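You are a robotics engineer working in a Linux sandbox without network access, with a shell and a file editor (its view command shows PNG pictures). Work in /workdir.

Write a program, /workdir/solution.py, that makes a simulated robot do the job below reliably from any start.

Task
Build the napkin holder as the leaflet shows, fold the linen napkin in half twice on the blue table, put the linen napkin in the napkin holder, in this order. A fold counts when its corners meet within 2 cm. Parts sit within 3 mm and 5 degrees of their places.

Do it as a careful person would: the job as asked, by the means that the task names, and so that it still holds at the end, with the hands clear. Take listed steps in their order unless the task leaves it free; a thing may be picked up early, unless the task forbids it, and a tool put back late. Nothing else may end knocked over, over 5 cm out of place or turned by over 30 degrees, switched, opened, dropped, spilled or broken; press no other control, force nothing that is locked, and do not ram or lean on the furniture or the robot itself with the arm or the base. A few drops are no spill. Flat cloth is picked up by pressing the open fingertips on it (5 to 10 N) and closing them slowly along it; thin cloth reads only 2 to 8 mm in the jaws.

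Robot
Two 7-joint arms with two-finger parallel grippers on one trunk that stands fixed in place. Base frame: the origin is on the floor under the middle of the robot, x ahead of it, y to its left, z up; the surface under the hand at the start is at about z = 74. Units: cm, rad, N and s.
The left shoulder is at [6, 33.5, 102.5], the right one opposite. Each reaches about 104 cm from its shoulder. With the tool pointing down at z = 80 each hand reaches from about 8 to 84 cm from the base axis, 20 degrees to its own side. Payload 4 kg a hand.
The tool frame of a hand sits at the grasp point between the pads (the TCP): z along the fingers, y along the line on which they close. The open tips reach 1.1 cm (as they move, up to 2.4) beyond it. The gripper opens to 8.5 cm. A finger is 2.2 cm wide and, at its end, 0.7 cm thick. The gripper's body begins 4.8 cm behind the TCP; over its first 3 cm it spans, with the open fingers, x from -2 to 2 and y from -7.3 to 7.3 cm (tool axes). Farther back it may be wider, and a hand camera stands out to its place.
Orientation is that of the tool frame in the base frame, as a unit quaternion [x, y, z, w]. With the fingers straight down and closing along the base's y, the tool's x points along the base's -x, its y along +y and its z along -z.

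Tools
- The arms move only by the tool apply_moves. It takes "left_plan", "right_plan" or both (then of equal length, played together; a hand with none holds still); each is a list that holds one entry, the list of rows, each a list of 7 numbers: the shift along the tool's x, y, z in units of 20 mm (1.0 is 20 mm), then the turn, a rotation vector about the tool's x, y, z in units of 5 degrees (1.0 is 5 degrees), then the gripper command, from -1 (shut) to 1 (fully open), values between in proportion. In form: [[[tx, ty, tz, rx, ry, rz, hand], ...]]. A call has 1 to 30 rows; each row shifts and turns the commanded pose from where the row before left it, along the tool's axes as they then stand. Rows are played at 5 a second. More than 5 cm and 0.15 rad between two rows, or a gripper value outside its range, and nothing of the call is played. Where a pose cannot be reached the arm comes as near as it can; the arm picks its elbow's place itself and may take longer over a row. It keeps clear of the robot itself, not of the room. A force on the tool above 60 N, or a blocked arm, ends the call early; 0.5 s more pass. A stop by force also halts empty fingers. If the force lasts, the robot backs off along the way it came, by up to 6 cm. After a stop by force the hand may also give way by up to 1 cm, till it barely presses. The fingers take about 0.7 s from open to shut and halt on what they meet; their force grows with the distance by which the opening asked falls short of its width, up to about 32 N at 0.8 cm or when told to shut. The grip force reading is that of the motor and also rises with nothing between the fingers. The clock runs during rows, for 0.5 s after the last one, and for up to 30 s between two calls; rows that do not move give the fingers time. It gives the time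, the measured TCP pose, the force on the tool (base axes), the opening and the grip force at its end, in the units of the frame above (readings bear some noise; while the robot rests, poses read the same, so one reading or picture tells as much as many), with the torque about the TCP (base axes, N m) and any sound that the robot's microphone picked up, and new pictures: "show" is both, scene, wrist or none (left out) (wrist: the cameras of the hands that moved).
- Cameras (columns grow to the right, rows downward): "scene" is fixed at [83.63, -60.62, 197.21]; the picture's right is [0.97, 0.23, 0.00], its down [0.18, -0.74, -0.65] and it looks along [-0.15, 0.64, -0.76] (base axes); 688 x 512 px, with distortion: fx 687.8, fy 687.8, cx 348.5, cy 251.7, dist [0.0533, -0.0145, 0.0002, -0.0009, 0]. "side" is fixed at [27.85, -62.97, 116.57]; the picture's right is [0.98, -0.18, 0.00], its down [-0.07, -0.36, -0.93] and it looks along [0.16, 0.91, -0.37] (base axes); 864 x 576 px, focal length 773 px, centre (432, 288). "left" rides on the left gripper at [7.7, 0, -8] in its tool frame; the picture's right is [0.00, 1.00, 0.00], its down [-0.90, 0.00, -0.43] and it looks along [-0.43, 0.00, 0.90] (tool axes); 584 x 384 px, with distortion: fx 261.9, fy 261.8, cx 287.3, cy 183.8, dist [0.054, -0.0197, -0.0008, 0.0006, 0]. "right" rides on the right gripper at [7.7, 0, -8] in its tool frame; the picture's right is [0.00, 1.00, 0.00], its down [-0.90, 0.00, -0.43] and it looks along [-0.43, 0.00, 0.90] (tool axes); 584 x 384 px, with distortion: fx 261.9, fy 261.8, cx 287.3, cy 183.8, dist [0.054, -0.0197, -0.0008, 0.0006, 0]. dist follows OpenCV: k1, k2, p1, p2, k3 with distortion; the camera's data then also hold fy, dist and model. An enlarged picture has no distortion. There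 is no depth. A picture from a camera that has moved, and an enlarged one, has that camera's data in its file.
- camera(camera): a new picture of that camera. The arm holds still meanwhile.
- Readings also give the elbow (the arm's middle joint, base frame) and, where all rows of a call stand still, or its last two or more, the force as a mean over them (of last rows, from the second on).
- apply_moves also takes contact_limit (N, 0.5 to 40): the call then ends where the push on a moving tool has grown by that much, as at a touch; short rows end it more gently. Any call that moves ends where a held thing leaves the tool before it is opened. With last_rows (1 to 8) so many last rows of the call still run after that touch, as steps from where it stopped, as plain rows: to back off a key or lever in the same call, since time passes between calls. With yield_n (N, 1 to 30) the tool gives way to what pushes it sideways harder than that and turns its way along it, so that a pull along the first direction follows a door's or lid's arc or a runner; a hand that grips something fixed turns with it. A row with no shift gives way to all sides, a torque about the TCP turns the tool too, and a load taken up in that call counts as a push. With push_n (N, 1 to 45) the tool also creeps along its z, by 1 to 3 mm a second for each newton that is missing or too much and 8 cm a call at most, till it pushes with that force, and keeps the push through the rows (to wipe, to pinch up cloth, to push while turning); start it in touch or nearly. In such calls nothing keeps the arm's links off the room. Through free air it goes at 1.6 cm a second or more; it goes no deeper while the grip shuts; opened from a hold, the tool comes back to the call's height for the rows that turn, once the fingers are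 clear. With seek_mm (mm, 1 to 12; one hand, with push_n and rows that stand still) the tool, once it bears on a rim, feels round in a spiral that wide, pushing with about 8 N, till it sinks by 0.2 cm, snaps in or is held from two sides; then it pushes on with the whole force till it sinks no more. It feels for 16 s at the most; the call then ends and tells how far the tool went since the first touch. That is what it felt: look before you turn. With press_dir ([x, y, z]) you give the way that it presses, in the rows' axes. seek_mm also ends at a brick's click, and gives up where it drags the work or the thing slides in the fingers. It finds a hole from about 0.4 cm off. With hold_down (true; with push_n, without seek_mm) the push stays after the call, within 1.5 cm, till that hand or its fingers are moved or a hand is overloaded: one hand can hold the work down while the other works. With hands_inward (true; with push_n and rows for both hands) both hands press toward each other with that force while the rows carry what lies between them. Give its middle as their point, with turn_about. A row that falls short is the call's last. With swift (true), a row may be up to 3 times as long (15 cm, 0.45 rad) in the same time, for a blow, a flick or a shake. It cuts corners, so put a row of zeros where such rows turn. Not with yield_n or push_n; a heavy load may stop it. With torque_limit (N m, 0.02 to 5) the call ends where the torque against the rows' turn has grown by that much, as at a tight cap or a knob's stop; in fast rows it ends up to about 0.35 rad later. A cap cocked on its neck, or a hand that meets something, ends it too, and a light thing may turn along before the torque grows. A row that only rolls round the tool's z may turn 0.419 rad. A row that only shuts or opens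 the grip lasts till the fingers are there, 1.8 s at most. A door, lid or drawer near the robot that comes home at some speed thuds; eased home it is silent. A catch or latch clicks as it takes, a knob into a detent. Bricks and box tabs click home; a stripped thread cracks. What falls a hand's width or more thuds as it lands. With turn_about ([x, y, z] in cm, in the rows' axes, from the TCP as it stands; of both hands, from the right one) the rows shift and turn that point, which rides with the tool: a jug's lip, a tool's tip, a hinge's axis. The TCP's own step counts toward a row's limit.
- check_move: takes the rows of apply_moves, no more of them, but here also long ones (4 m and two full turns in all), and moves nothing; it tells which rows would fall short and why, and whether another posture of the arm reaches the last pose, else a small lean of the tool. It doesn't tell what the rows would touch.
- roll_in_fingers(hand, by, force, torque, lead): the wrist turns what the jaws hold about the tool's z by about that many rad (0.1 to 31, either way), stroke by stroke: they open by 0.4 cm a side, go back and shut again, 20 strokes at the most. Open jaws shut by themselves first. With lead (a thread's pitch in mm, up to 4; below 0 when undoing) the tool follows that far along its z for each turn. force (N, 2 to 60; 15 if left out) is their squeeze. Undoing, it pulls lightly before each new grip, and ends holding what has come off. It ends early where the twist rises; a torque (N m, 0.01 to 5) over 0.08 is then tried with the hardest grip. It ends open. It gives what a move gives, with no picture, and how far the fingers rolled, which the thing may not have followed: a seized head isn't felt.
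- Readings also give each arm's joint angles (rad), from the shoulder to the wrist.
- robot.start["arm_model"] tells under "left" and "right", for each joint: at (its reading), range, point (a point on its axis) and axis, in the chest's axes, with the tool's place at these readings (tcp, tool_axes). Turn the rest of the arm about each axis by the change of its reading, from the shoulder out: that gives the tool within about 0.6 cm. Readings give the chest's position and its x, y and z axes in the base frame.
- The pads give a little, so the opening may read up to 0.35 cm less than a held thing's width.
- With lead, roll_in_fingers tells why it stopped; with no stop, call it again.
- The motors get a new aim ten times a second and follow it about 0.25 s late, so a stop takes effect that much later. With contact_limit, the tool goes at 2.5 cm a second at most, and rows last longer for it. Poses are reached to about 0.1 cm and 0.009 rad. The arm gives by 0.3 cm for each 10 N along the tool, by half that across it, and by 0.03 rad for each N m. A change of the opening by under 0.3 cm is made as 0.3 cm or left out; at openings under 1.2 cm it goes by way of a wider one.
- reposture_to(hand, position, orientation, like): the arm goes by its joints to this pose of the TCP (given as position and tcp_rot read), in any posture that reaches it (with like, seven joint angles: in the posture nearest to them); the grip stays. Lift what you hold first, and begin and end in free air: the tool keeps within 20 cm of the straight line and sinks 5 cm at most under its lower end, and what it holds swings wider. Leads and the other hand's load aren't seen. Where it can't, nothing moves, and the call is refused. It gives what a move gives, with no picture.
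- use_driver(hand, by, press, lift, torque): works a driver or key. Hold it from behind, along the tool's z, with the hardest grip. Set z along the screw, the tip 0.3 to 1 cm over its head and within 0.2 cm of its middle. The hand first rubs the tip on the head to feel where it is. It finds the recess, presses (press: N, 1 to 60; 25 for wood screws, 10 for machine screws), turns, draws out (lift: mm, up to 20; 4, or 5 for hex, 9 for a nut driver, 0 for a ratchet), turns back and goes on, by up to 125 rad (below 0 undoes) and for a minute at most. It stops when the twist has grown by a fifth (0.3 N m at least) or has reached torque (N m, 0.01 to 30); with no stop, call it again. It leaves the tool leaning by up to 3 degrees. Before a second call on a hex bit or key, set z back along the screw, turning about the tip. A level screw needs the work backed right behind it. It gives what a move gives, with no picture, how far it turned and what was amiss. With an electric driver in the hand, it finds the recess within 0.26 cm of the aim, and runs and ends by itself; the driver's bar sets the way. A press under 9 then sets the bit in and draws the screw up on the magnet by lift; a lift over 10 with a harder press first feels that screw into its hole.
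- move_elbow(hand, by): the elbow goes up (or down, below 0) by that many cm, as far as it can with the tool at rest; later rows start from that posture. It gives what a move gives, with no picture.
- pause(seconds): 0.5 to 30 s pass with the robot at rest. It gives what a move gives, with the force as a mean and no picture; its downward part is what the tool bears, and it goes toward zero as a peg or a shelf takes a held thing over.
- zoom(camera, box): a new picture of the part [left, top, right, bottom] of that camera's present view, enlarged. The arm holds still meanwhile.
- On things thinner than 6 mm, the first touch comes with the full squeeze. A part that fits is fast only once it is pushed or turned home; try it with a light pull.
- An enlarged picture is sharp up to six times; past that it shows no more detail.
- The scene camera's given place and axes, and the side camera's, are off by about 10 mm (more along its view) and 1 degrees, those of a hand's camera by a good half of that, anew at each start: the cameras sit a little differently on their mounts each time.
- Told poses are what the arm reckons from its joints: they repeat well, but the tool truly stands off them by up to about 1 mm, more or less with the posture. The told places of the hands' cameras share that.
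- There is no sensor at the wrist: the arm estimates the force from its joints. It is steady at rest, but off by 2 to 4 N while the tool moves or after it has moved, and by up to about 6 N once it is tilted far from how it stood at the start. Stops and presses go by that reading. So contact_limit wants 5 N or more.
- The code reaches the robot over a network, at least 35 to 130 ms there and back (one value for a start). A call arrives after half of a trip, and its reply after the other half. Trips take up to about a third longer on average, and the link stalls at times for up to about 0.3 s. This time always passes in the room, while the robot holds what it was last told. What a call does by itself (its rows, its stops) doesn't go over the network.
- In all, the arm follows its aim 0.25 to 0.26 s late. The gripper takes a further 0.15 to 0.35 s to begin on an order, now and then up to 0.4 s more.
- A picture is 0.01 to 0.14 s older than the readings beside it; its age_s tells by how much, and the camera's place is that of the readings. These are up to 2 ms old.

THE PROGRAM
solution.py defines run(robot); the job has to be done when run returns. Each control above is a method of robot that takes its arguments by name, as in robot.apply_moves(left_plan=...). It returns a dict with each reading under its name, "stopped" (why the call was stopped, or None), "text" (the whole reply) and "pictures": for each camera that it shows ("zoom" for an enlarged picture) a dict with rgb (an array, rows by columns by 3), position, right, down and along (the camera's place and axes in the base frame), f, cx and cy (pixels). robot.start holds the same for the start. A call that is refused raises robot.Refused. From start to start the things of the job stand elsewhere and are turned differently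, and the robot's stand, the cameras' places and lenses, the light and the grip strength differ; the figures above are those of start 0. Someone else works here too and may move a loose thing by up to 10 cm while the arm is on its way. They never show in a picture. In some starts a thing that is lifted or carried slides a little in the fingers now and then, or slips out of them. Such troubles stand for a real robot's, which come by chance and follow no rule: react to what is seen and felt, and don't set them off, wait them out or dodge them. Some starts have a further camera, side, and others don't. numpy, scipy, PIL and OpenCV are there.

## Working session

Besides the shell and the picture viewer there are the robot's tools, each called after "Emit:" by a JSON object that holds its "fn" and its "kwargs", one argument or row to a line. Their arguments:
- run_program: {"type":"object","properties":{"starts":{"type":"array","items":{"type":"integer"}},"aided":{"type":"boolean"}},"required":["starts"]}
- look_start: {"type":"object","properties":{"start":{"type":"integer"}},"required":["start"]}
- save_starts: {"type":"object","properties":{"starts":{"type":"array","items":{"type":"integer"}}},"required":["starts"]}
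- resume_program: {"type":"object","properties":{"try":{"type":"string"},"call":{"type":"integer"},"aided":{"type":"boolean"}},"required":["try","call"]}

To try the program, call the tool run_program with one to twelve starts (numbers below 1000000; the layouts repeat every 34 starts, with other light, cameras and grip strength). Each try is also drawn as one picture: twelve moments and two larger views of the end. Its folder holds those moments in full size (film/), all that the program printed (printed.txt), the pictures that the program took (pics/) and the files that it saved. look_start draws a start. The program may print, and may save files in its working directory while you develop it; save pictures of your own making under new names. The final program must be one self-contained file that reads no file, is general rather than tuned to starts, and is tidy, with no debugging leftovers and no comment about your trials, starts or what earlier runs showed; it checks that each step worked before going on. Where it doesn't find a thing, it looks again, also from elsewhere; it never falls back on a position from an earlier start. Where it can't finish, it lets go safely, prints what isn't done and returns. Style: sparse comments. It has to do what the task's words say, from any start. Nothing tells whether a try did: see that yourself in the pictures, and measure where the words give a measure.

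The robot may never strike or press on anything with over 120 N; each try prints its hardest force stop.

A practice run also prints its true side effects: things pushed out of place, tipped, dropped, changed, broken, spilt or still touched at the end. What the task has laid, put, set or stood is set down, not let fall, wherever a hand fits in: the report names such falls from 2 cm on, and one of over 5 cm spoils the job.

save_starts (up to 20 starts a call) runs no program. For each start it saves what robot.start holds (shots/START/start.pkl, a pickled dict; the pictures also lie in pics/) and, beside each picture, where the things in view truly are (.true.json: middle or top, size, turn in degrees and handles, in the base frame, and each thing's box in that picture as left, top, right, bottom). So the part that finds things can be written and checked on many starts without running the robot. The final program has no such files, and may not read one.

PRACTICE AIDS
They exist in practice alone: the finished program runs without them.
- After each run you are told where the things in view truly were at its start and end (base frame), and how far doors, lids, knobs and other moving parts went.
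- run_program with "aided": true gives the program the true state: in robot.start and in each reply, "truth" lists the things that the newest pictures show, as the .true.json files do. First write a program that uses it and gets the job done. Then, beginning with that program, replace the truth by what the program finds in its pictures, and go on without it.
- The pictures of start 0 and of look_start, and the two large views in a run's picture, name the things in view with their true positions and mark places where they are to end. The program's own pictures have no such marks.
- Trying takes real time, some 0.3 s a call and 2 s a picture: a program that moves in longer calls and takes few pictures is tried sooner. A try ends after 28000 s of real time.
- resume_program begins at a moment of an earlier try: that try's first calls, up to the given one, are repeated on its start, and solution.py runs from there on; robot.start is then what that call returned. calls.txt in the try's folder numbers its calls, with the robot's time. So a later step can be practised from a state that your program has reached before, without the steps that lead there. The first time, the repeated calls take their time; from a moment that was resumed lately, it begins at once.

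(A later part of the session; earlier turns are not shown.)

```bash
cd /workdir; cat explib.py exp.py
```

```text
NAP = True
def pinch(arm, xy, yaw, width=3.2, force=7, rows=3, least=0, high=86, tilt=None):
    if tilt is None: tilt=lean_for(arm,at(xy,76),least)
    R = down(yaw, tilt); z = R[:,2]
    low = 1.1*abs(R[2,0])+(width/2+0.5)*abs(R[2,1])
    edge = R[:,0]*np.clip(-R[2,0]*8,-1,1)*1.0
    p = at(xy-edge[:2], 74+low) - z*tip_reach(width)
    arm.width=width
    arm.via([(at(arm.p,max(arm.p[2],high)),None),(at(p,high),R),(p+UP*2,R)])
    arm.go(p+UP*0.9,R); f0=arm.force
    arm.go(p-UP*0.4,R,step=0.4,contact_limit=6); f1=arm.force; z1=arm.p[2]-p[2]
    F=max(1.5,force+f0[2])
    arm.push(F,rows=3); f2=arm.force; z2=arm.p[2]-p[2]
    arm.rig.play({arm:[(arm.p,arm.R,w) for w in list(np.linspace(width,0,rows+1)[1:])+[0,0]]},push_n=F,press_dir=list(map(float,-R[2])))
    log(f'  pinch {arm.name} {np.array(xy)} lean {np.linalg.norm(tilt):.2f} F {f0[2]} {f1[2]} {f2[2]} {arm.force[2]} z {z1:.2f} {z2:.2f} {arm.p[2]-p[2]:.2f} w={arm.opening} gf={arm.read("grip_force")} t={arm.rig.last["t"]}')
def aim(target, yaw, slant, d):
    R=down(yaw,heading(yaw)*(slant-0.25))
    cam=at(target,74)-d*at(heading(yaw)*math.sin(slant),-math.cos(slant))
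    return cam-R@[7.7,0,-8],R
def views_of(arm, c, d=38, n=3):
    b=arm.bearing(c); out=[]
    yaws=[b-2.3,b-4.1,b-0.5][:n]; yaws.sort()
    if abs(arm.unwound(arm.p,arm.R)-yaws[-1])<abs(arm.unwound(arm.p,arm.R)-yaws[0]): yaws.reverse()
    for yaw in yaws:
        for slant in np.arange(0.45,-0.3,-0.05):
            p,R=aim(c,yaw,slant,d)
            if arm.stretch(p,R)<1 and p[0]<66: break
        if arm.p[2]<88: arm.go(at(arm.p,90))
        arm.width=8.5; arm.go(p,R); out.append(arm.look())
    return out
def corners(rig): return np.array(nap(rig)['own_corners'])
def nice(L,p,yaws): return min(yaws,key=lambda y:abs(wrap(y-L.bearing(p)+math.pi)))
def snap(rig,tag,arms=''):
    r=rig.call('camera',camera='scene'); st(rig,tag,arms)
def check(rig, goals, tag):
    plans={f'{a.name}_plan':[a.rows([(*leg.pose(t),a.width) for leg in a.legs(g) for t in (1/3,2/3,1)])] for a,g in goals.items()}
    log(tag, rig.robot.check_move(**plans)['text'][:400])
def relc(rig,arm,k):
    return arm.R.T@(corners(rig)[k]-tip_of(arm))
def release(rig,arms,width=3.5,away=None):
    rig.play({a:[(a.p,a.R,w) for w in (width/2,width,width)] for a in arms})
    rig.move({a:[(a.p+UP*3,None),(a.p+UP*14-a.R[:,2]*4,None)] for a in arms},step=2.5)
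H=math.pi/2
def lpose(arm,tip,yaw,lean):
    tip=np.asarray(tip,float); way=unit(tip[:2]-arm.shoulder[:2])
    for a in np.arange(0,1.4,0.02):
        R=down(yaw,np.asarray(lean)+way*a)
        if dist(tip-33.4*R[:,2],arm.shoulder)<=70: break
    return tip-R[:,2]*2.45,R
def side_lean(arm,xy,way,least=0.0):
    for a in np.arange(least,1.2,0.02):
        if dist(at(xy,74)-33.4*at(way*math.sin(a),-math.cos(a)),arm.shoulder)<=70: break
    return way*a
def KK(rig,tag=None):
    rig.call('camera',camera='scene')
    if tag: st(rig,tag,'')
    return corners(rig)
def spread(k): return max(dist(a,b) for a in k for b in k)
def pinch2(rig, spots, width, F=8, rows=3, high=84):
    P={}
    for arm,(xy,yaw,tilt) in spots.items():
        R=down(yaw,tilt); edge=R[:,0]*np.clip(-R[2,0]*8,-1,1)
        P[arm]=(at(xy-edge[:2],74+1.1*abs(R[2,0])+(width/2+0.5)*abs(R[2,1]))-R[:,2]*tip_reach(width),R); arm.width=width
    rig.move({a:[(at(a.p,max(a.p[2],high)),None),(at(p,high),R),(p+UP*2,R)] for a,(p,R) in P.items()})
    rig.move({a:[(p+UP*0.5,R)] for a,(p,R) in P.items()}); f0=[a.force[2] for a in P]
    rig.move({a:[(p+UP*0.1,R)] for a,(p,R) in P.items()})
    rig.play({a:[(a.p,a.R,width)]*5 for a in P},push_n=F); f1=[a.force[2] for a in P]; z1=[a.p-p for a,(p,R) in P.items()]
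    rig.play({a:[(a.p,a.R,w) for w in list(np.linspace(width,0,rows+1)[1:])+[0,0]] for a in P},push_n=F)
    log('  pinch2',f0,f1,[a.force[2] for a in P],z1,[a.p-p for a,(p,R) in P.items()],'w',[a.opening for a in P],[a.read('grip_force') for a in P],rig.last['t'])
def table_outline(views, near, ymin, xmax=73):
    G=Grid((near-1,ymin-1),(xmax+1,104),0.15)
    Ls=[G.seen(v,yellow(v),74.15) for v in views]
    lo=np.min([np.where(ok,m,1) for m,ok in Ls],0); known=(sum(ok for _,ok in Ls)>0)&(G.xy[...,0]>near+0.2)&(G.xy[...,1]>ymin)&(G.xy[...,0]<xmax)
    return Outline(G,largest(G.grown(G.grown((lo>0)&known,-0.3),0.3)),known)
def overhead(arm,c,yaw,h=38,ahead=0.2):
    R=down(yaw); cam=at(c-heading(yaw)*0,74+h)
    ray=np.array([0,-ahead,1.0])@np.array([[0,1,0],[-0.903,0,-0.43],[-0.43,0,0.903]]); ray=R@ray
    cam=at(c,74)+ray*h/ray[2]
    return cam-R@[7.7,0,-8],R
def run(robot):
    rig = Rig(robot); L = rig.left; Rt = rig.right
    L.fix=np.array([0.056,-0.153,-0.112,0.0028,-0.0055,-0.0047])
    near=34.5; L.width=Rt.width=2
    K=lambda t=None: KK(rig,t)
    def run_(ws,step): rig.move({L:[w[0] for w in ws],Rt:[w[1] for w in ws]},step=step)
    def see(c):
        L.width=8.5
        rig.move({L:[(at(L.p,max(L.p[2],86)),None),overhead(L,c,-H,36)],Rt:[(at(Rt.p,max(Rt.p[2],86)),None),((38,-4,92),down(-H,(0,0.2)))]})
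        return table_outline([L.look()],near,22.5)
    o=see(np.array([53,35.])); M,n,length,width=o.frame(np.array([1.0,0])); u=perp(n)
    hl,hr=o.hem(M,u,2),o.hem(M,-u,2); log(M,n,length,width,hl,hr)
    pinch2(rig,{Rt:(hr+u*1.3,angle_of(n)-H,side_lean(Rt,hr,u,0.3)),L:(hl-u*1.3,angle_of(n)-H,(0,0))},5.6,8,4,86)
    K('pinched'); L.look(); log('calls',rig.calls)
    if not 0.05<L.opening<0.9: return
    Ln=dist(tip_of(L),tip_of(Rt))+0.1; log(Ln); r=tip_of(Rt)[:2]; a0=angle_of(u)
    def hold(c,a,h,back,sr=0.3,sl=0.0):
        u=heading(a); d=-perp(u)
        return lpose(L,at(np.array(c)+u*Ln,74+h),a-2*H,-d*back-u*sl), lpose(Rt,at(c,74+h),a-2*H,-d*back+u*sr)
    y1=28
    run_([hold(r,a0,8,0),hold(r,a0,19,0)],2.5); K('lifted')
    run_([hold((near-4,y1),H,19,0),hold((near-3,y1),H,8,0),hold((near+8,y1),H,5,0.1),hold((near+20,y1),H,1.3,0.2)],2.5); K('laid'); L.look(); Rt.look(); log('calls',rig.calls)
    d=np.array([1.0,0,0])
    rig.play({a:[(a.p+d*s,a.R,w) for s,w in ((0,0.8),(0,1.6),(0.2,2.4),(0.5,3),(0.8,3))] for a in (L,Rt)}); L.look()
    rig.move({a:[(a.p+d*1+UP*2,None),(a.p+d*1+UP*8,None)] for a in (L,Rt)},step=1.5); k=K('up'); L.look(); Rt.look(); log('spread',spread(k),'calls',rig.calls)
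    o=see(np.array([47,37.])); M,n,length,width=o.frame(np.array([1.0,0])); u=perp(n); log(M,n,length,width,'calls',rig.calls)
    a,b=o.hem(M-u*6.5,n,1),o.hem(M+u*6.5,n,1); a,b=o.hem(a-n*3,-u,1)+n*3,o.hem(b-n*3,u,1)+n*3; log(a,b)
    pinch2(rig,{Rt:(a+u*1.2-n*1.6,angle_of(n)-H,side_lean(Rt,a,u,0.3)),L:(b-u*1.4-n*1.6,angle_of(n)-H,(0,0))},4.6,8,4,86)
    k=K('pinched'); L.look(); Rt.look(); log('spread',spread(k),'calls',rig.calls)
    Ln=dist(tip_of(L),tip_of(Rt))+0.1; log(Ln); r=tip_of(Rt)[:2]
    run_([hold(r-n*3,H,8,0),hold(r-n*8,H,25,0)],2.5); k=K('lifted'); L.look(); log('spread',spread(k),L.opening,Rt.opening,'calls',rig.calls)
    c=np.array([56.6,6.3]); a=H-math.radians(6); u=heading(a); n=-perp(u); c0=c-u*Ln/2
    run_([hold(c0-n*18,a,25,0),hold(c0-n*17,a,13,0),hold(c0-n*4,a,9,0.1),hold(c0+n*4,a,6,0.2),hold(c0+n*7.5,a,3.2,0.2)],2.5); k=K('in'); L.look(); Rt.look(); log('spread',spread(k),'calls',rig.calls)
    rig.play({a:[(a.p,a.R,w) for w in (0.8,1.6,2.4,2.8,2.8)] for a in (L,Rt)})
    rig.move({a:[(a.p+UP*14,None)] for a in (L,Rt)},step=1.5); k=K('end'); L.look(); Rt.look(); log('spread',spread(k),'calls',rig.calls)
```

```bash
cd /workdir; cat src/parts.py
```

```text
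class Box:
    def __init__(self, size, centre, axes):
        self.size, self.centre, self.axes = size, np.asarray(centre, float), axes

    yaw = property(lambda self: angle_of(self.axes[:, 0]))

    def points(self, local):
        return self.centre + np.asarray(local, float) @ self.axes.T

    def shifted(self, x):
        """The box after a level move (x, y, yaw)."""
        return Box(self.size, self.centre + at(x, 0), turn(UP, x[2]) @ self.axes)

    def corners(self):
        return self.points(np.array(list(np.ndindex(2, 2, 2))) * self.size - self.size / 2)

    def footprint(self):
        return cv2.convexHull(self.corners()[:, :2].astype(np.float32))[:, 0]

    def gap(self, P):
        outside = np.abs((np.asarray(P, float) - self.centre) @ self.axes) - self.size / 2
        return np.linalg.norm(np.maximum(outside, 0), axis=-1) + np.minimum(outside.max(-1), 0)

    def outline(self, view):
        """Points on the outline as the view sees it, with the edge's direction and the way inward."""
        eye, half, e, out = (view.pos - self.centre) @ self.axes, self.size / 2, np.eye(3), []
        for k, i, j in ((0, 1, 2), (1, 2, 0), (2, 0, 1)):
            for a, b in ((1, 1), (1, -1), (-1, 1), (-1, -1)):
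                if (a * eye[i] > half[i]) != (b * eye[j] > half[j]):
                    edge = a * half[i] * e[i] + b * half[j] * e[j]
                    out += [(edge + t * e[k], e[k], -edge) for t in np.linspace(0.25 - half[k], half[k] - 0.25, 5 + int(half[k]))]
        return np.array(out)


HOLES = [(a * SOCKET, b * SOCKET) for a in (1, -1) for b in (1, -1)]
GROOVES = [(0, SOCKET), (0, -SOCKET), (-SOCKET, 0)]


def top_marks(sockets):
    """Points on the rims of the base and of these sockets, in the base's frame, whose +x is the open side."""
    out = []
    for c in [(0, 0)] + sockets:
        size = (2.02, 2.02) if all(c) else (21.23, 1.25) if c[1] else (1.25, 21.23) if c[0] else BASE[:2]
        for n in np.array([(1, 0), (-1, 0), (0, 1), (0, -1)]):
            across, along = np.abs(n) @ size, np.abs(perp(n)) @ size
            out += [(at(c + n * across / 2 + perp(n) * t, BASE[2] / 2 - CHAMFER), at(perp(n), 0), at(n if any(c) else -n, 0))
                    for t in np.linspace(0.35 - along / 2, along / 2 - 0.35, 5 + int(along / 2))]
    return np.array(out)


class Edges:
    """For marks on a box, the nearest places in a picture where the image rises in the marks' direction."""

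    def __init__(self, view, box, marks, image, span, least, hidden_by=()):
        P, along, inward = box.points(marks[:, 0]), marks[:, 1] @ box.axes.T, marks[:, 2] @ box.axes.T
        uv = view.project(P)
        t = view.project(P + 0.05 * along) - uv
        n = np.stack([-t[:, 1], t[:, 0]], 1) / (np.linalg.norm(t, axis=1, keepdims=True) + 1e-9)
        n *= np.sign(np.sum(n * (view.project(P + 0.05 * inward) - uv), 1))[:, None]
        s = np.arange(-span - 1, span + 1.01, 0.5)
        line = uv[:, None] + s[None, :, None] * n[:, None]
        profile = view.sample(image, line)
        rise = profile[:, 4:] - profile[:, :-4]
        if rise.ndim == 3:
            rise = np.linalg.norm(rise, axis=2)
        k = np.clip(np.argmax(rise * (1 - 0.3 * (s[2:-2] / span) ** 2), 1), 1, rise.shape[1] - 2)
        a, b, c = (rise[np.arange(len(k)), k + d] for d in (-1, 0, 1))
        offset = s[2:-2][k] + 0.25 * np.clip((a - c) / np.minimum(a - 2 * b + c, -1e-6), -2, 2)
        visible = view.sample(view.free, line[:, [0, -1]]).min(1) > 0.99
        for other in hidden_by:
            visible &= ~view.covers(other, uv)
        ok = visible & (b > least)
        self.view, self.count = view, int(visible.sum())
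        self.local, self.uv, self.n = marks[ok, 0], (uv + offset[:, None] * n)[ok], n[ok]

    def errors(self, box):
        return np.sum((self.view.project(box.points(self.local)) - self.uv) * self.n, 1)


def fit(model, prior, find, spans):
    """Fits model(x), a box, to the edges that find(box, span) gives; returns it and the share of edges that agree."""
    x = np.zeros(len(prior))
    for span in spans:
        edges = find(model(x), span)

        def errors(x):
            box = model(x)
            return np.concatenate([e.errors(box) for e in edges] + [x / prior])
        x = optimize.least_squares(errors, x, loss="cauchy", f_scale=max(span / 4, 0.6), x_scale=prior, max_nfev=12).x
    agree = np.sum(np.abs(errors(x)[:-len(x)]) < 1.5)
    return model(x), agree / max(sum(e.count for e in edges), 12)


def outline_edges(views, box, span, hidden_by=()):
    return [Edges(v, box, box.outline(v), v.tint, span, 5, hidden_by) for v in views]


def base_edges(views, base, span, sockets, hidden_by=()):
    if span > 5:
        return outline_edges(views, base, span, hidden_by)
    return [Edges(v, base, top_marks(sockets), v.shade, span, 1.2, hidden_by) for v in views]


def match(grid, image, length, width, margin, angles):
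    """For each cell, how well a rectangle there covers the image and leaves its margin free, and at which angle."""
    n = math.ceil((math.hypot(length, width) / 2 + margin + 0.5) / grid.cell)
    xy = np.stack(np.mgrid[-n:n + 1, -n:n + 1], -1) * grid.cell
    scores = []
    for a in angles:
        out = np.maximum(np.abs(xy @ heading(a)) - length / 2, np.abs(xy @ perp(heading(a))) - width / 2)
        inside, ring = np.clip(-out / grid.cell, 0, 1), (out > 0.4) & (out < 0.4 + margin)
        scores.append(cv2.filter2D(image, -1, inside / inside.sum() - 0.6 * ring / ring.sum(), borderType=cv2.BORDER_CONSTANT))
    return np.max(scores, 0), np.asarray(angles)[np.argmax(scores, 0)]


def spot_base(views):
    """The base as a wooden square with blue around it, or None."""
    grid = Grid((15, -30), (95, 70), 0.4)
    layers = [grid.seen(v, np.clip((v.warm - 0.1) / 0.15, -1, 1), BASE_TOP) for v in views]
    wood = sum(m * ok for m, ok in layers) / np.maximum(sum(ok for _, ok in layers), 1).astype(np.float32)
    score, angle = match(grid, wood, BASE[0], BASE[1], 1.5, np.radians(np.arange(0, 90, 3)))
    k = np.unravel_index(np.argmax(score), score.shape)
    return Box(BASE, at(grid.xy[k], TABLE + BASE[2] / 2), turn(UP, angle[k])) if score[k] > 0.8 else None


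def face_open_side(views, base):
    """Turns the base's frame so that +x is the side without a groove."""
    def contrast(box):
        t = np.linspace(-9, 9, 19)
        groove, board = (box.points(np.c_[np.full(19, x), t, np.full(19, 0.8)]) for x in (SOCKET, SOCKET - 2))
        seen = [v.sample(v.free, v.project(groove)) > 0.99 for v in views]
        steps = np.concatenate([(v.sample(v.shade, v.project(board)) - v.sample(v.shade, v.project(groove)))[ok] for v, ok in zip(views, seen)])
        return np.median(np.abs(steps)) if len(steps) else np.inf
    return min((base.shifted((0, 0, k * math.pi / 2)) for k in range(4)), key=contrast)


def calibrate(groups, base):
    """Fits the base together with the mounting error of each group's camera."""
    prior = np.array([3, 3, 0.3] + [0.7, 0.7, 0.7, 0.02, 0.02, 0.02] * len(groups))
    views = sum(groups, [])

    def model(x, start):
        for k, group in enumerate(groups):
            for v in group:
                v.mount(fixes[k] + x[3 + 6 * k:9 + 6 * k])
        model.x = x
        return start.shifted(x)
    fixes = np.zeros((len(groups), 6))
    base, _ = fit(lambda x: model(x, base), prior, lambda b, span: outline_edges(views, b, span), (18, 10, 6))
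    fixes = fixes + model.x[3:].reshape(-1, 6)
    base = face_open_side(views, base)
    base, share = fit(lambda x: model(x, base), prior, lambda b, span: base_edges(views, b, span, HOLES + GROOVES), (4, 2, 2))
    return base, fixes + model.x[3:].reshape(-1, 6), share


def occupied(grid, views, heights):
    """From -1 to 1: whether something other than the blue top fills these heights over each cell in every view."""
    layers = [grid.seen(v, v.thing, TABLE + z) for v in views for z in heights]
    lowest = np.sort([np.where(ok, m, 1) for m, ok in layers], 0)[:len(heights)].mean(0)
    return np.where(sum(ok for _, ok in layers) > len(heights), lowest, -1).astype(np.float32)


def settle(views, box, spans=(6, 3, 2), hidden_by=()):
    return fit(box.shifted, np.array([1.5, 1.5, 0.5]), lambda b, span: outline_edges(views, b, span, hidden_by), spans)


def spot_parts(grid, views, allowed, size, axes):
    """Boxes of this size and attitude that rest on the table, the best seen first."""
    extent, found = np.abs(axes) @ size, []
    filled = occupied(grid, views, np.linspace(0.3, extent[2] - 0.4, 3))
    score, angle = match(grid, filled, extent[0], extent[1], 0.8, np.arange(0, math.pi, 0.1 if extent[0] < 10 else 0.04))
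    score[~allowed] = 0
    for _ in range(14):
        k = np.unravel_index(np.argmax(score), score.shape)
        if score[k] < 0.8:
            break
        box = Box(size, at(grid.xy[k], TABLE + extent[2] / 2), turn(UP, angle[k]) @ axes)
        box, share = settle(views, box)
        if share > 0.55 and share + score[k] > 1.8:
            found.append((share + score[k], box))
        score[grid.fill(box.footprint(), 1.2 + extent[1] / 2)] = 0
    return [box for _, box in sorted(found, key=lambda f: -f[0])]


class Room:
    """The table top, and the leaflet that leans back at its far side."""

    def __init__(self, views):
        self.grid = grid = Grid((14, -22), (96, 112), 0.3)
        blue = np.any([(m < -0.5) & ok for m, ok in (grid.seen(v, v.thing, TABLE) for v in views)], 0)
        blue = largest(grid.grown(grid.grown(blue, -0.7), 0.7))
        self.near = float(np.percentile(grid.xy[np.argmax(blue, 0), 0, 0][blue.any(0)], 20))
        self.right = float(np.percentile(grid.xy[0, np.argmax(blue, 1), 1][blue.any(1)], 20))
        behind = grid.xy[..., 0] > self.near + 33
        blobs, n = ndimage.label(grid.grown(grid.grown(occupied(grid, views, (0.3,)) > 0, -1.5), 1.5) & behind)
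        blobs = [blobs == k + 1 for k in range(n)]
        board = max(blobs, key=lambda m: np.sum(m & (grid.xy[..., 0] > self.near + 46) & (np.abs(grid.xy[..., 1] - 42) < 28)))
        cols = np.flatnonzero(board.any(0))
        front = grid.xy[np.argmax(board, 0)[cols], cols]
        line = cv2.fitLine(front.astype(np.float32), cv2.DIST_L1, 0, 0.01, 0.01).ravel()
        self.foot, self.back = line[2:], perp(line[:2]) * np.sign(perp(line[:2])[0])
        along = (front[np.abs((front - self.foot) @ self.back) < 1.5] - self.foot) @ perp(self.back)
        self.ends = min(along.min(), along.max() - 42), max(along.max(), along.min() + 42)
        level = np.dstack([grid.xy, np.full(blue.shape, TABLE)])
        self.top = np.all((grid.xy > (self.near, self.right)) & (grid.xy < (self.near + 64, 100)), -1) & (self.leaflet_gap(level) > 0.3)

    def leaflet_gap(self, P):
        d = np.asarray(P, float) - at(self.foot, TABLE)
        along = d[..., :2] @ perp(self.back)
        return np.max([d @ at(-0.81 * self.back, 0.59), self.ends[0] - along, along - self.ends[1], d[..., 2] - 27], 0)


def largest(mask):
    blobs, n = ndimage.label(mask)
    return blobs == 1 + np.argmax(np.bincount(blobs.ravel())[1:]) if n else mask
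```

```bash
cd /workdir; cat src/build.py; nproc; free -g
```

```text
def hand_points(p, R, width):
    """Points on the fingers, the gripper's body, the camera and the wrist."""
    y, tip = width / 2, tip_reach(width)
    half = [(x, y + dy, tip - dz) for x in (-1.1, 0, 1.1) for dy, dz in ((0, 0), (0.7, 0), (0.9, 1.5), (1.2, 3.2))]
    half += [(x, b, z) for x in (-2, 2) for b, z in ((y + 3.6, tip - 5), (7.3, -5.5), (7.3, -7.8))]
    half += [(10.5, 3, -7), (10.5, 3, -12), (5, 3, -6.5)] + [(x, b, z) for x, b in ((6, 0), (4, 4), (0, 6), (-4, 4), (-6, 0)) for z in (-14, -22)]
    return p + np.array(half + [(x, -b, z) for x, b, z in half]) @ R.T


class Builder:
    """Puts the slats and posts into the base with the left hand."""

    def __init__(self, rig):
        self.rig, self.arm = rig, rig.left
        self.base = self.room = self.held = self.origin = None
        self.loose, self.filled = [], []

    def free_sockets(self, size):
        return [s for s in (GROOVES if size is SLAT else HOLES) if s not in self.filled]

    def seat(self, socket):
        size, sunk = (POST, 1.2) if all(socket) else (SLAT, 0.9)
        centre = self.base.points(at(socket, (BASE[2] + size[2]) / 2 - sunk))
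        return Box(size, centre, self.base.axes @ turn(UP, 0 if socket[1] else math.pi / 2))

    def seated(self):
        return [self.seat(s) for s in self.filled]

    def view_from(self, arm, p, yaw, tilt=(0, 0)):
        rise = [(at(arm.p, 92), None)] if arm.p[2] < 90 else []
        arm.width = 8.5 if arm.p[2] >= 90 else arm.width
        arm.via(rise + [(p, down(yaw, tilt))])
        return arm.look()

    def circle(self, arm, centre, yaws):
        """Views of the base from different sides, heights and leans."""
        plan = zip(yaws, (96, 101, 95, 99), (6, -6, 7, -7), (0.0, -0.25, 0.1, -0.15))
        return [self.view_from(arm, at(centre + perp(heading(yaw)) * side - heading(yaw) * lean * 20, z), yaw, heading(yaw) * lean) for yaw, z, side, lean in plan]

    def survey(self):
        stations = [((50, 26, 102), -4.7), ((56, 45, 104), -3.1), ((48, 72, 102), -1.5), ((42, 58, 102), -0.1), ((44, 38, 102), -0.7)]
        if dist(self.arm.p, stations[0][0]) > dist(self.arm.p, stations[-2][0]):
            stations.reverse()
        return [self.view_from(self.arm, p, yaw) for p, yaw in stations]

    def get_bearings(self):
        left, right = self.rig.left, self.rig.right
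        first = [right.look()]
        for p, yaw in (((40, 10, 108), -0.1), ((50, -2, 108), -4.4), (None, None)):
            self.base = spot_base(first)
            if self.base or p is None:
                break
            first.append(self.view_from(right, p, yaw))
        if not self.base:
            raise Trouble("the holder's base was not found")
        centre = self.base.centre[:2]
        theirs = first + self.circle(right, centre, (-0.2, -1.4, -2.5, -3.4))
        right.go((26, -34, 108), down(-2.5))
        survey = self.survey()
        ours = self.circle(left, centre, (-4.7, -3.6, -2.4, -1.4))
        self.base, fixes, share = calibrate([ours + survey, theirs], spot_base(ours[-2:] + theirs[-2:]) or self.base)
        dbg('cal', self, share, fixes)
        if share < 0.6:
            raise Trouble("the cameras could not be checked against the base")
        left.fix, right.fix = fixes
        self.room = Room(survey + ours + theirs)
        self.find_parts(survey)

    def find_parts(self, views):
        grid = self.room.grid
        allowed = self.room.top & ~grid.fill(self.base.footprint(), 0.3)
        self.loose = []
        for size in (SLAT, POST):
            if self.free_sockets(size):
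                for box in spot_parts(grid, views, allowed, size, np.eye(3))[:len(self.free_sockets(size))]:
                    self.loose.append(box)
                    allowed &= ~grid.fill(box.footprint(), 0.8)
        dbg('parts', self)

    def find_base(self, views):
        rough = spot_base(views)
        if rough:
            rough = rough.shifted((0, 0, wrap(rough.yaw - self.base.yaw, math.pi / 2) - (rough.yaw - self.base.yaw)))
            self.base = rough
            return self.refit_base(views, (10, 5, 3, 2))
        return False

    def refit_base(self, views, spans=(5, 3, 2)):
        hidden = self.seated() + ([self.held_box()] if self.held else [])
        sockets = self.free_sockets(SLAT) + self.free_sockets(POST)
        base, share = fit(self.base.shifted, np.array([1, 1, 0.05]), lambda b, span: base_edges(views, b, span, sockets, hidden), spans)
        dbg('base', self, base, share)
        if share > 0.6:
            self.base = base
        return share > 0.6

    def held_box(self, held=None):
        held, p, R = held or self.held, self.arm.p, self.arm.R
        return Box(held.size, p + R @ held.centre, R @ held.axes)

    @staticmethod
    def tool_for(held, box):
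        R = box.axes @ held.axes.T
        return box.centre - R @ held.centre, R

    def cost(self, held, box, width, others):
        """How awkward it is to hold the box there with this grasp; infinite where it cannot be done."""
        p, R = self.tool_for(held, box)
        stretch, room = self.arm.stretch(p + 4 * UP, R), self.arm.wrist_room(p, R)
        points = hand_points(p, R, width)
        gap = min([self.room.leaflet_gap(points).min() - 1] + [o.gap(points).min() for o in others])
        if stretch > 0.5 or room < 0.4 or gap < -0.35:
            return math.inf
        return max(0, stretch + 2) * 0.4 + 4 * max(0, 0.5 - gap) + 2 * max(0, 0.8 - room)

    def goals(self, held):
        """The seats that this grasp can fill, with their cost."""
        out, turns = [], 2 if held.size is SLAT else 4
        for socket in self.free_sockets(held.size):
            for k in range(turns):
                goal = self.seat(socket).shifted((0, 0, 2 * math.pi * k / turns))
                out.append((self.cost(held, Box(goal.size, goal.centre + UP * 0.8, goal.axes), goal.size[1] + 0.8, self.seated()), socket, goal))
        return [g for g in out if g[0] < math.inf]

    def plan(self, parts):
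        """The part and the grasp that are easiest to take and to put in."""
        options = []
        for part in parts:
            slat = part.size is SLAT
            others = [o for o in self.loose if o is not part] + self.seated() + [self.base]
            for shift in (2.0, 3.5, 5.0, 6.5) if slat else (0.0,):
                for lean in (0, 0.15, -0.15, 0.3, -0.3, 0.45, -0.45):
                    R = down(math.pi, (lean, 0))
                    p = np.array([shift, 0, part.size[2] / 2 - 1.55]) - R[:, 2] * tip_reach(part.size[1])
                    held = Box(part.size, -R.T @ p, R.T)
                    goals = self.goals(held)
                    for k in range(0, 4, 2 if slat else 1):
                        box = part.shifted((0, 0, k * math.pi / 2))
                        take = self.cost(held, box, part.size[1] + 1.6, others) + 3 * abs(lean) + 0.1 * shift
                        roll = self.arm.unwound(*self.tool_for(held, box))
                        for put, socket, goal in goals:
                            swing = abs(self.arm.unwound(*self.tool_for(held, goal)) - roll)
                            options.append((take + put + 0.1 * swing, part, box, held))
        best = min(options, key=lambda o: o[0], default=(math.inf,))
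        return best[1:] if best[0] < math.inf else None

    def travel(self, p, R):
        """Goes over everything on the table, and turns only well away from the leaflet."""
        arm, z = self.arm, max(p[2], 86)
        limit = self.room.foot[0] - (14 if self.held and self.held.size is SLAT else 4)
        start, end = (np.array([min(q[0], limit), q[1], z]) for q in (arm.p, p))
        return arm.via([(at(arm.p, max(arm.p[2], z)), None), (start, None), (end, R), (at(p, z), R), (p, R)], level=True)

    def arrive(self, p, R):
        for _ in range(3):
            self.arm.go(p, R, step=2.5)
            if dist(self.arm.p, p) < 0.07 and np.linalg.norm(rotvec(self.arm.R.T @ R)) < 0.008:
                break

    def take(self, part, box, held):
        arm, width = self.arm, part.size[1]
        others = [o for o in self.loose if o is not part]
        p, R = self.tool_for(held, box)
        arm.width = width + 3
        self.travel(p + UP * 6.5, R)
        for _ in range(2):
            found, share = settle([arm.look()], box, (12, 6, 3, 2), others)
            dbg('part', self, found, share)
            if share < 0.6:
                return False
            shift, box = dist(found.centre, box.centre), found
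            p, R = self.tool_for(held, box)
            if shift < 0.6:
                break
            arm.go(p + UP * 6.5, R)
        arm.go(p + UP * 2.2, R, width=width + 1.6)
        if arm.go(p, R, step=0.6, contact_limit=8):
            arm.go(p + UP * 8)
            return False
        arm.grip(0)
        self.loose.remove(part)
        if abs(arm.opening - width) > 0.3:
            arm.grip(width + 1.6)
            arm.go(p + UP * 8)
            return False
        R = arm.R
        self.held = Box(part.size, R.T @ (box.centre - arm.p), R.T @ box.axes)
        self.origin = box
        arm.go(arm.p + UP * 7.5, step=2.5)
        dbg('lifted', self)
        return True

    def holding(self):
        if self.held and abs(self.arm.opening - self.held.size[1]) > 0.35:
            self.held = None
        return self.held is not None

    def put_in(self):
        arm = self.arm
        for _ in range(3):
            goals = self.goals(self.held) if self.holding() else []
            if not goals:
                return False
            roll = arm.unwound(arm.p, arm.R)
            _, socket, goal = min(goals, key=lambda g: g[0] + 0.1 * abs(arm.unwound(*self.tool_for(self.held, g[2])) - roll))
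            p, R = self.tool_for(self.held, goal)
            aside = at(unit(self.base.centre[:2] - goal.centre[:2]) * 4 + unit(R[:2, 0]) * 3, 0) if goal.size is SLAT else 0
            self.travel(p + UP * 7 + aside, R)
            if not self.holding():
                return False
            yaw = goal.yaw - self.base.yaw
            if self.refit_base([arm.look()]):
                goal = self.seat(socket)
                return self.insert(socket, goal.shifted((0, 0, self.base.yaw + yaw - goal.yaw)))
            arm.go(at(self.base.centre * 0.6 + arm.p * 0.4, 102))
            self.find_base([arm.look()])
        return False

    def insert(self, socket, goal):
        arm = self.arm
        p, R = self.tool_for(self.held, goal)
        sunk = BASE_TOP - goal.centre[2] + goal.size[2] / 2
        arm.go(p + UP * 7, R)
        self.arrive(p + UP * 3.2, R)
        dbg('hover', self, goal)
        if not self.holding():
            return False
        arm.via([(p + UP * (sunk + 0.3), R)] + [(p + UP * z, R) for z in np.arange(sunk + 0.1, -0.2, -0.21)], step=0.45, contact_limit=12)
        dbg('seek', self, goal)
        if arm.p[2] - p[2] > sunk - 0.35 and self.holding():
            arm.push(10, seek_mm=3.5)
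            dbg('seek', self, goal)
        if arm.p[2] - p[2] > sunk - 0.3 or not self.holding():
            arm.go(p + UP * 7, step=2)
            return False
        return self.press_home(socket, self.held_box(), goal)

    def press_home(self, socket, part, goal):
        """Lets go, and presses with the shut fingertips, whose height then tells whether the part is home."""
        arm, R = self.arm, self.arm.R
        arm.go(arm.p + UP * 0.1, width=goal.size[1] + 0.9)
        self.held = None
        lowest = R[:, 2] * tip_reach(0) + R[:, 0] * np.clip(-R[2, 0] * 8, -0.9, 0.9)
        p = at(part.centre, goal.centre[2] + goal.size[2] / 2) - lowest
        arm.via([(arm.p + UP * 3.2, None), (p + UP * 2.2, R)])
        arm.go(p + UP * 1.4, R, width=0)
        arm.go(p - UP * 0.9, R, step=0.3, contact_limit=7)
        arm.push(20)
        proud = arm.p[2] - p[2]
        dbg('press', self, goal, proud)
        arm.go(arm.p + UP * 5)
        if abs(proud) < 0.3:
            self.filled.append(socket)
        return abs(proud) < 0.3

    def set_down(self, box):
        arm = self.arm
        p, R = self.tool_for(self.held, box)
        self.travel(p + UP * 7.5, R)
        arm.go(p + UP * 3, R)
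        arm.go(p - UP * 0.6, R, step=0.4, contact_limit=9)
        arm.grip(box.size[1] + 1.6, rows=3)
        self.held = None
        arm.go(arm.p + UP * 7)
        self.loose.append(box)

    def build(self):
        self.get_bearings()
        for _ in range(20):
            size = SLAT if self.free_sockets(SLAT) else POST
            if not self.free_sockets(size):
                return
            plan = self.plan([b for b in self.loose if b.size is size])
            if not (plan and self.take(*plan) and self.put_in()):
                dbg('failed', self)
                self.misses = getattr(self, 'misses', 0) + 1
                if self.holding():
                    self.set_down(self.origin)
                else:
                    self.find_parts(self.survey())
                if self.misses > 2: break
        raise Trouble("the holder is not complete")
2
               total        used        free      shared  buff/cache   available
Mem:               3           0           3           0           0           3
Swap:              0           0           0
```

View /workdir/start0/pics/000_scene.png

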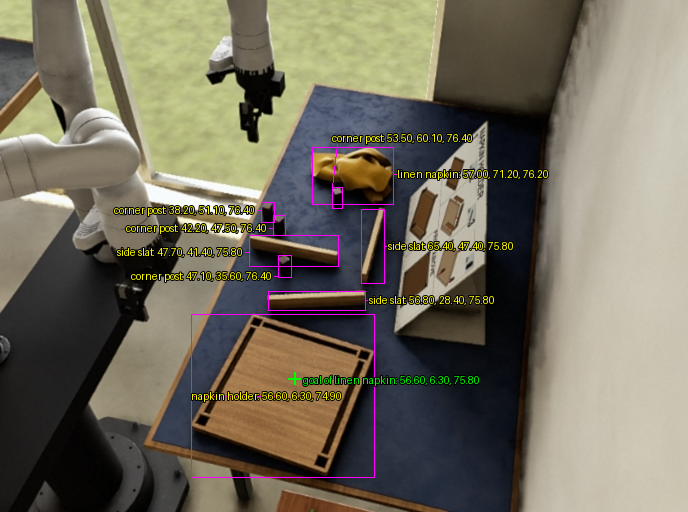

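```bash
cd /workdir; cat lib.py mont.py; ls runs | tr '\n' ' '; ls shots/0 shots/0/pics; cat runs/017_start0/solution.py | sed -n '/^def run/,$p'
```

```text
exec(open('src/base.py').read()+open('src/vision.py').read()+open('src/parts.py').read())
import pickle,glob,sys,os
from mont import mont
np.set_printoptions(precision=2,suppress=True,linewidth=200)
def load(d):
    V=pickle.load(open(d+'/views.pkl','rb'))
    for k,v in enumerate(V): v['file']=f'{d}/v{k:03d}.png'
    return V
def view(v,fix=None):
    pic=dict(v['pic']); pic['rgb']=cv2.imread(v['file'])[...,::-1].copy()
    return View(pic,v['fix'] if fix is None else fix,v['opening'])
def draw(im,vw,box,col=(0,255,0)):
    for u in vw.project(box.points(box.outline(vw)[:,0])): cv2.circle(im,tuple(np.round(np.clip(u,-1e3,2e3)*16).astype(int)),20,col,-1,shift=4)
import sys,cv2,numpy as np
def mont(files,cols,out,w=None,labels=None):
    ims=[]
    for i,f in enumerate(files):
        im=cv2.imread(f) if isinstance(f,str) else f.copy()
        if im is None: im=np.zeros((100,100,3),np.uint8)
        if w: im=cv2.resize(im,(w,int(im.shape[0]*w/im.shape[1])),interpolation=cv2.INTER_AREA if w<im.shape[1] else cv2.INTER_CUBIC)
        l=labels[i] if labels else (f[-28:] if isinstance(f,str) else str(i))
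        cv2.putText(im,l,(4,14),cv2.FONT_HERSHEY_SIMPLEX,0.45,(0,0,0),3);cv2.putText(im,l,(4,14),cv2.FONT_HERSHEY_SIMPLEX,0.45,(255,255,255),1)
        ims.append(im)
    H=max(i.shape[0] for i in ims);W=max(i.shape[1] for i in ims)
    rows=(len(ims)+cols-1)//cols
    M=np.zeros((rows*H,cols*W,3),np.uint8)
    for k,im in enumerate(ims):
        M[k//cols*H:k//cols*H+im.shape[0],k%cols*W:k%cols*W+im.shape[1]]=im
    cv2.imwrite(out,M)
if __name__=='__main__':
    mont(sys.argv[4:],int(sys.argv[2]),sys.argv[1],int(sys.argv[3]) or None)
003_start0 004_start0 005_start0 006_start0 007_start0 008_start0 009_start0 010_start0 011_start0 012_start0 013_start1 013_start18 013_start2 013_start32 013_start5 013_start8 014_start0 014_start15 014_start16 014_start19 014_start23 014_start27 014_start28 014_start3 015_start0 015_start13 015_start20 015_start25 015_start28 015_start31 015_start33 015_start40 015_start45 015_start9 016_start0 016_start16 016_start20 016_start25 016_start3 016_start33 016_start8 016_start9 017_start0 018_start0 019_start0 020_start0 021_start0 022_start0 023_start0 024_start0 025_start0 026_start0 027_start0 028_start0 029_start0 030_start0 031_start0 032_start0 033_start0 034_start0 shots/0:
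pics
start.pkl

shots/0/pics:
000_left.json
000_left.png
000_left.true.json
000_right.json
000_right.png
000_right.true.json
000_scene.json
000_scene.png
000_scene.true.json
000_side.json
000_side.png
000_side.true.json
def run(robot):
    rig = Rig(robot); L = rig.left; Rt = rig.right
    near=34.5; y0=27
    snap(rig,'start','LR')
    pinch(L,np.array([45.2,71.2]),nice(L,(45,71),[math.radians(a) for a in (100,280)]),3.4)
    yaw=split(L.R)[0]
    L.via([tip_pose(L,[45,68,110],yaw),tip_pose(L,[47,52,130],yaw)],step=3.5)
    b=Rt.bearing((47,52)); ry=b-math.pi
    Rt.width=8.5
    Rt.via([(at((36,5),105),down(ry,heading(b)*0.8)),(at(np.array([47,52])-heading(b)*20,95),down(ry,heading(b)*1.2))])
    rig.call('pause',seconds=1); Rt.look(); snap(rig,'hang','LR')
    K=corners(rig); C=K[np.argmin(K[:,2])]
    g=tip_of(L); rise=89-C[2]
    R=down(ry,heading(b)*1.35); tip=C+UP*(rise+1.6); p=tip-R[:,2]*0.8
    rig.move({L:[tip_pose(L,g+UP*rise,yaw)],Rt:[(p-R[:,2]*10,R)]},step=2.5)
    rig.call('pause',seconds=1); Rt.look(); snap(rig,'pre','')
    K=corners(rig); C=K[np.argmin(K[:,2])]; tip=C+UP*1.6; p=tip-R[:,2]*0.8
    Rt.via([(p-R[:,2]*6,R),(p,R)],step=2); Rt.look(); Rt.grip(0,rows=3); snap(rig,'got','LR')
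    Ln=dist(tip_of(L),tip)*0.97; log('len',Ln)
    ly=nice(L,(35,75),[math.pi/2,-math.pi/2])
    def both(c,a,z,ry=-math.pi/2-0.3,least=0.3): return tip_pose(L,at(np.array(c)+heading(a)*Ln,z),ly), tip_pose(Rt,at(c,z),ry,least)
    def run_(ws,step):
        rig.move({L:[w[0] for w in ws],Rt:[w[1] for w in ws]},step=step)
    run_([both((near+8,y0+4),math.pi/2,112,least=0.6)],3); snap(rig,'stretched','LR')
    run_([both((near-4,y0+4),math.pi/2,112),both((near-4,y0+4),math.pi/2,90)],3); snap(rig,'low','LR')
    run_([both((near+6,y0+3),math.pi/2,82),both((near+24,y0+2),1.25,76.5),both((near+27,y0+2),1.25,74.8)],2); snap(rig,'laid','LR')
    rig.play({a:[(a.p,a.R,3.5)]*3 for a in (L,Rt)})
    rig.move({a:[(a.p-a.R[:,2]*5+UP*3,None),(a.p+UP*14-a.R[:,2]*5,None)] for a in (L,Rt)})
    Rt.go((36,0,105),down(-2.2))
    views_of(L,np.array([near+18,52.]),46,2); st(rig,'end','')
```

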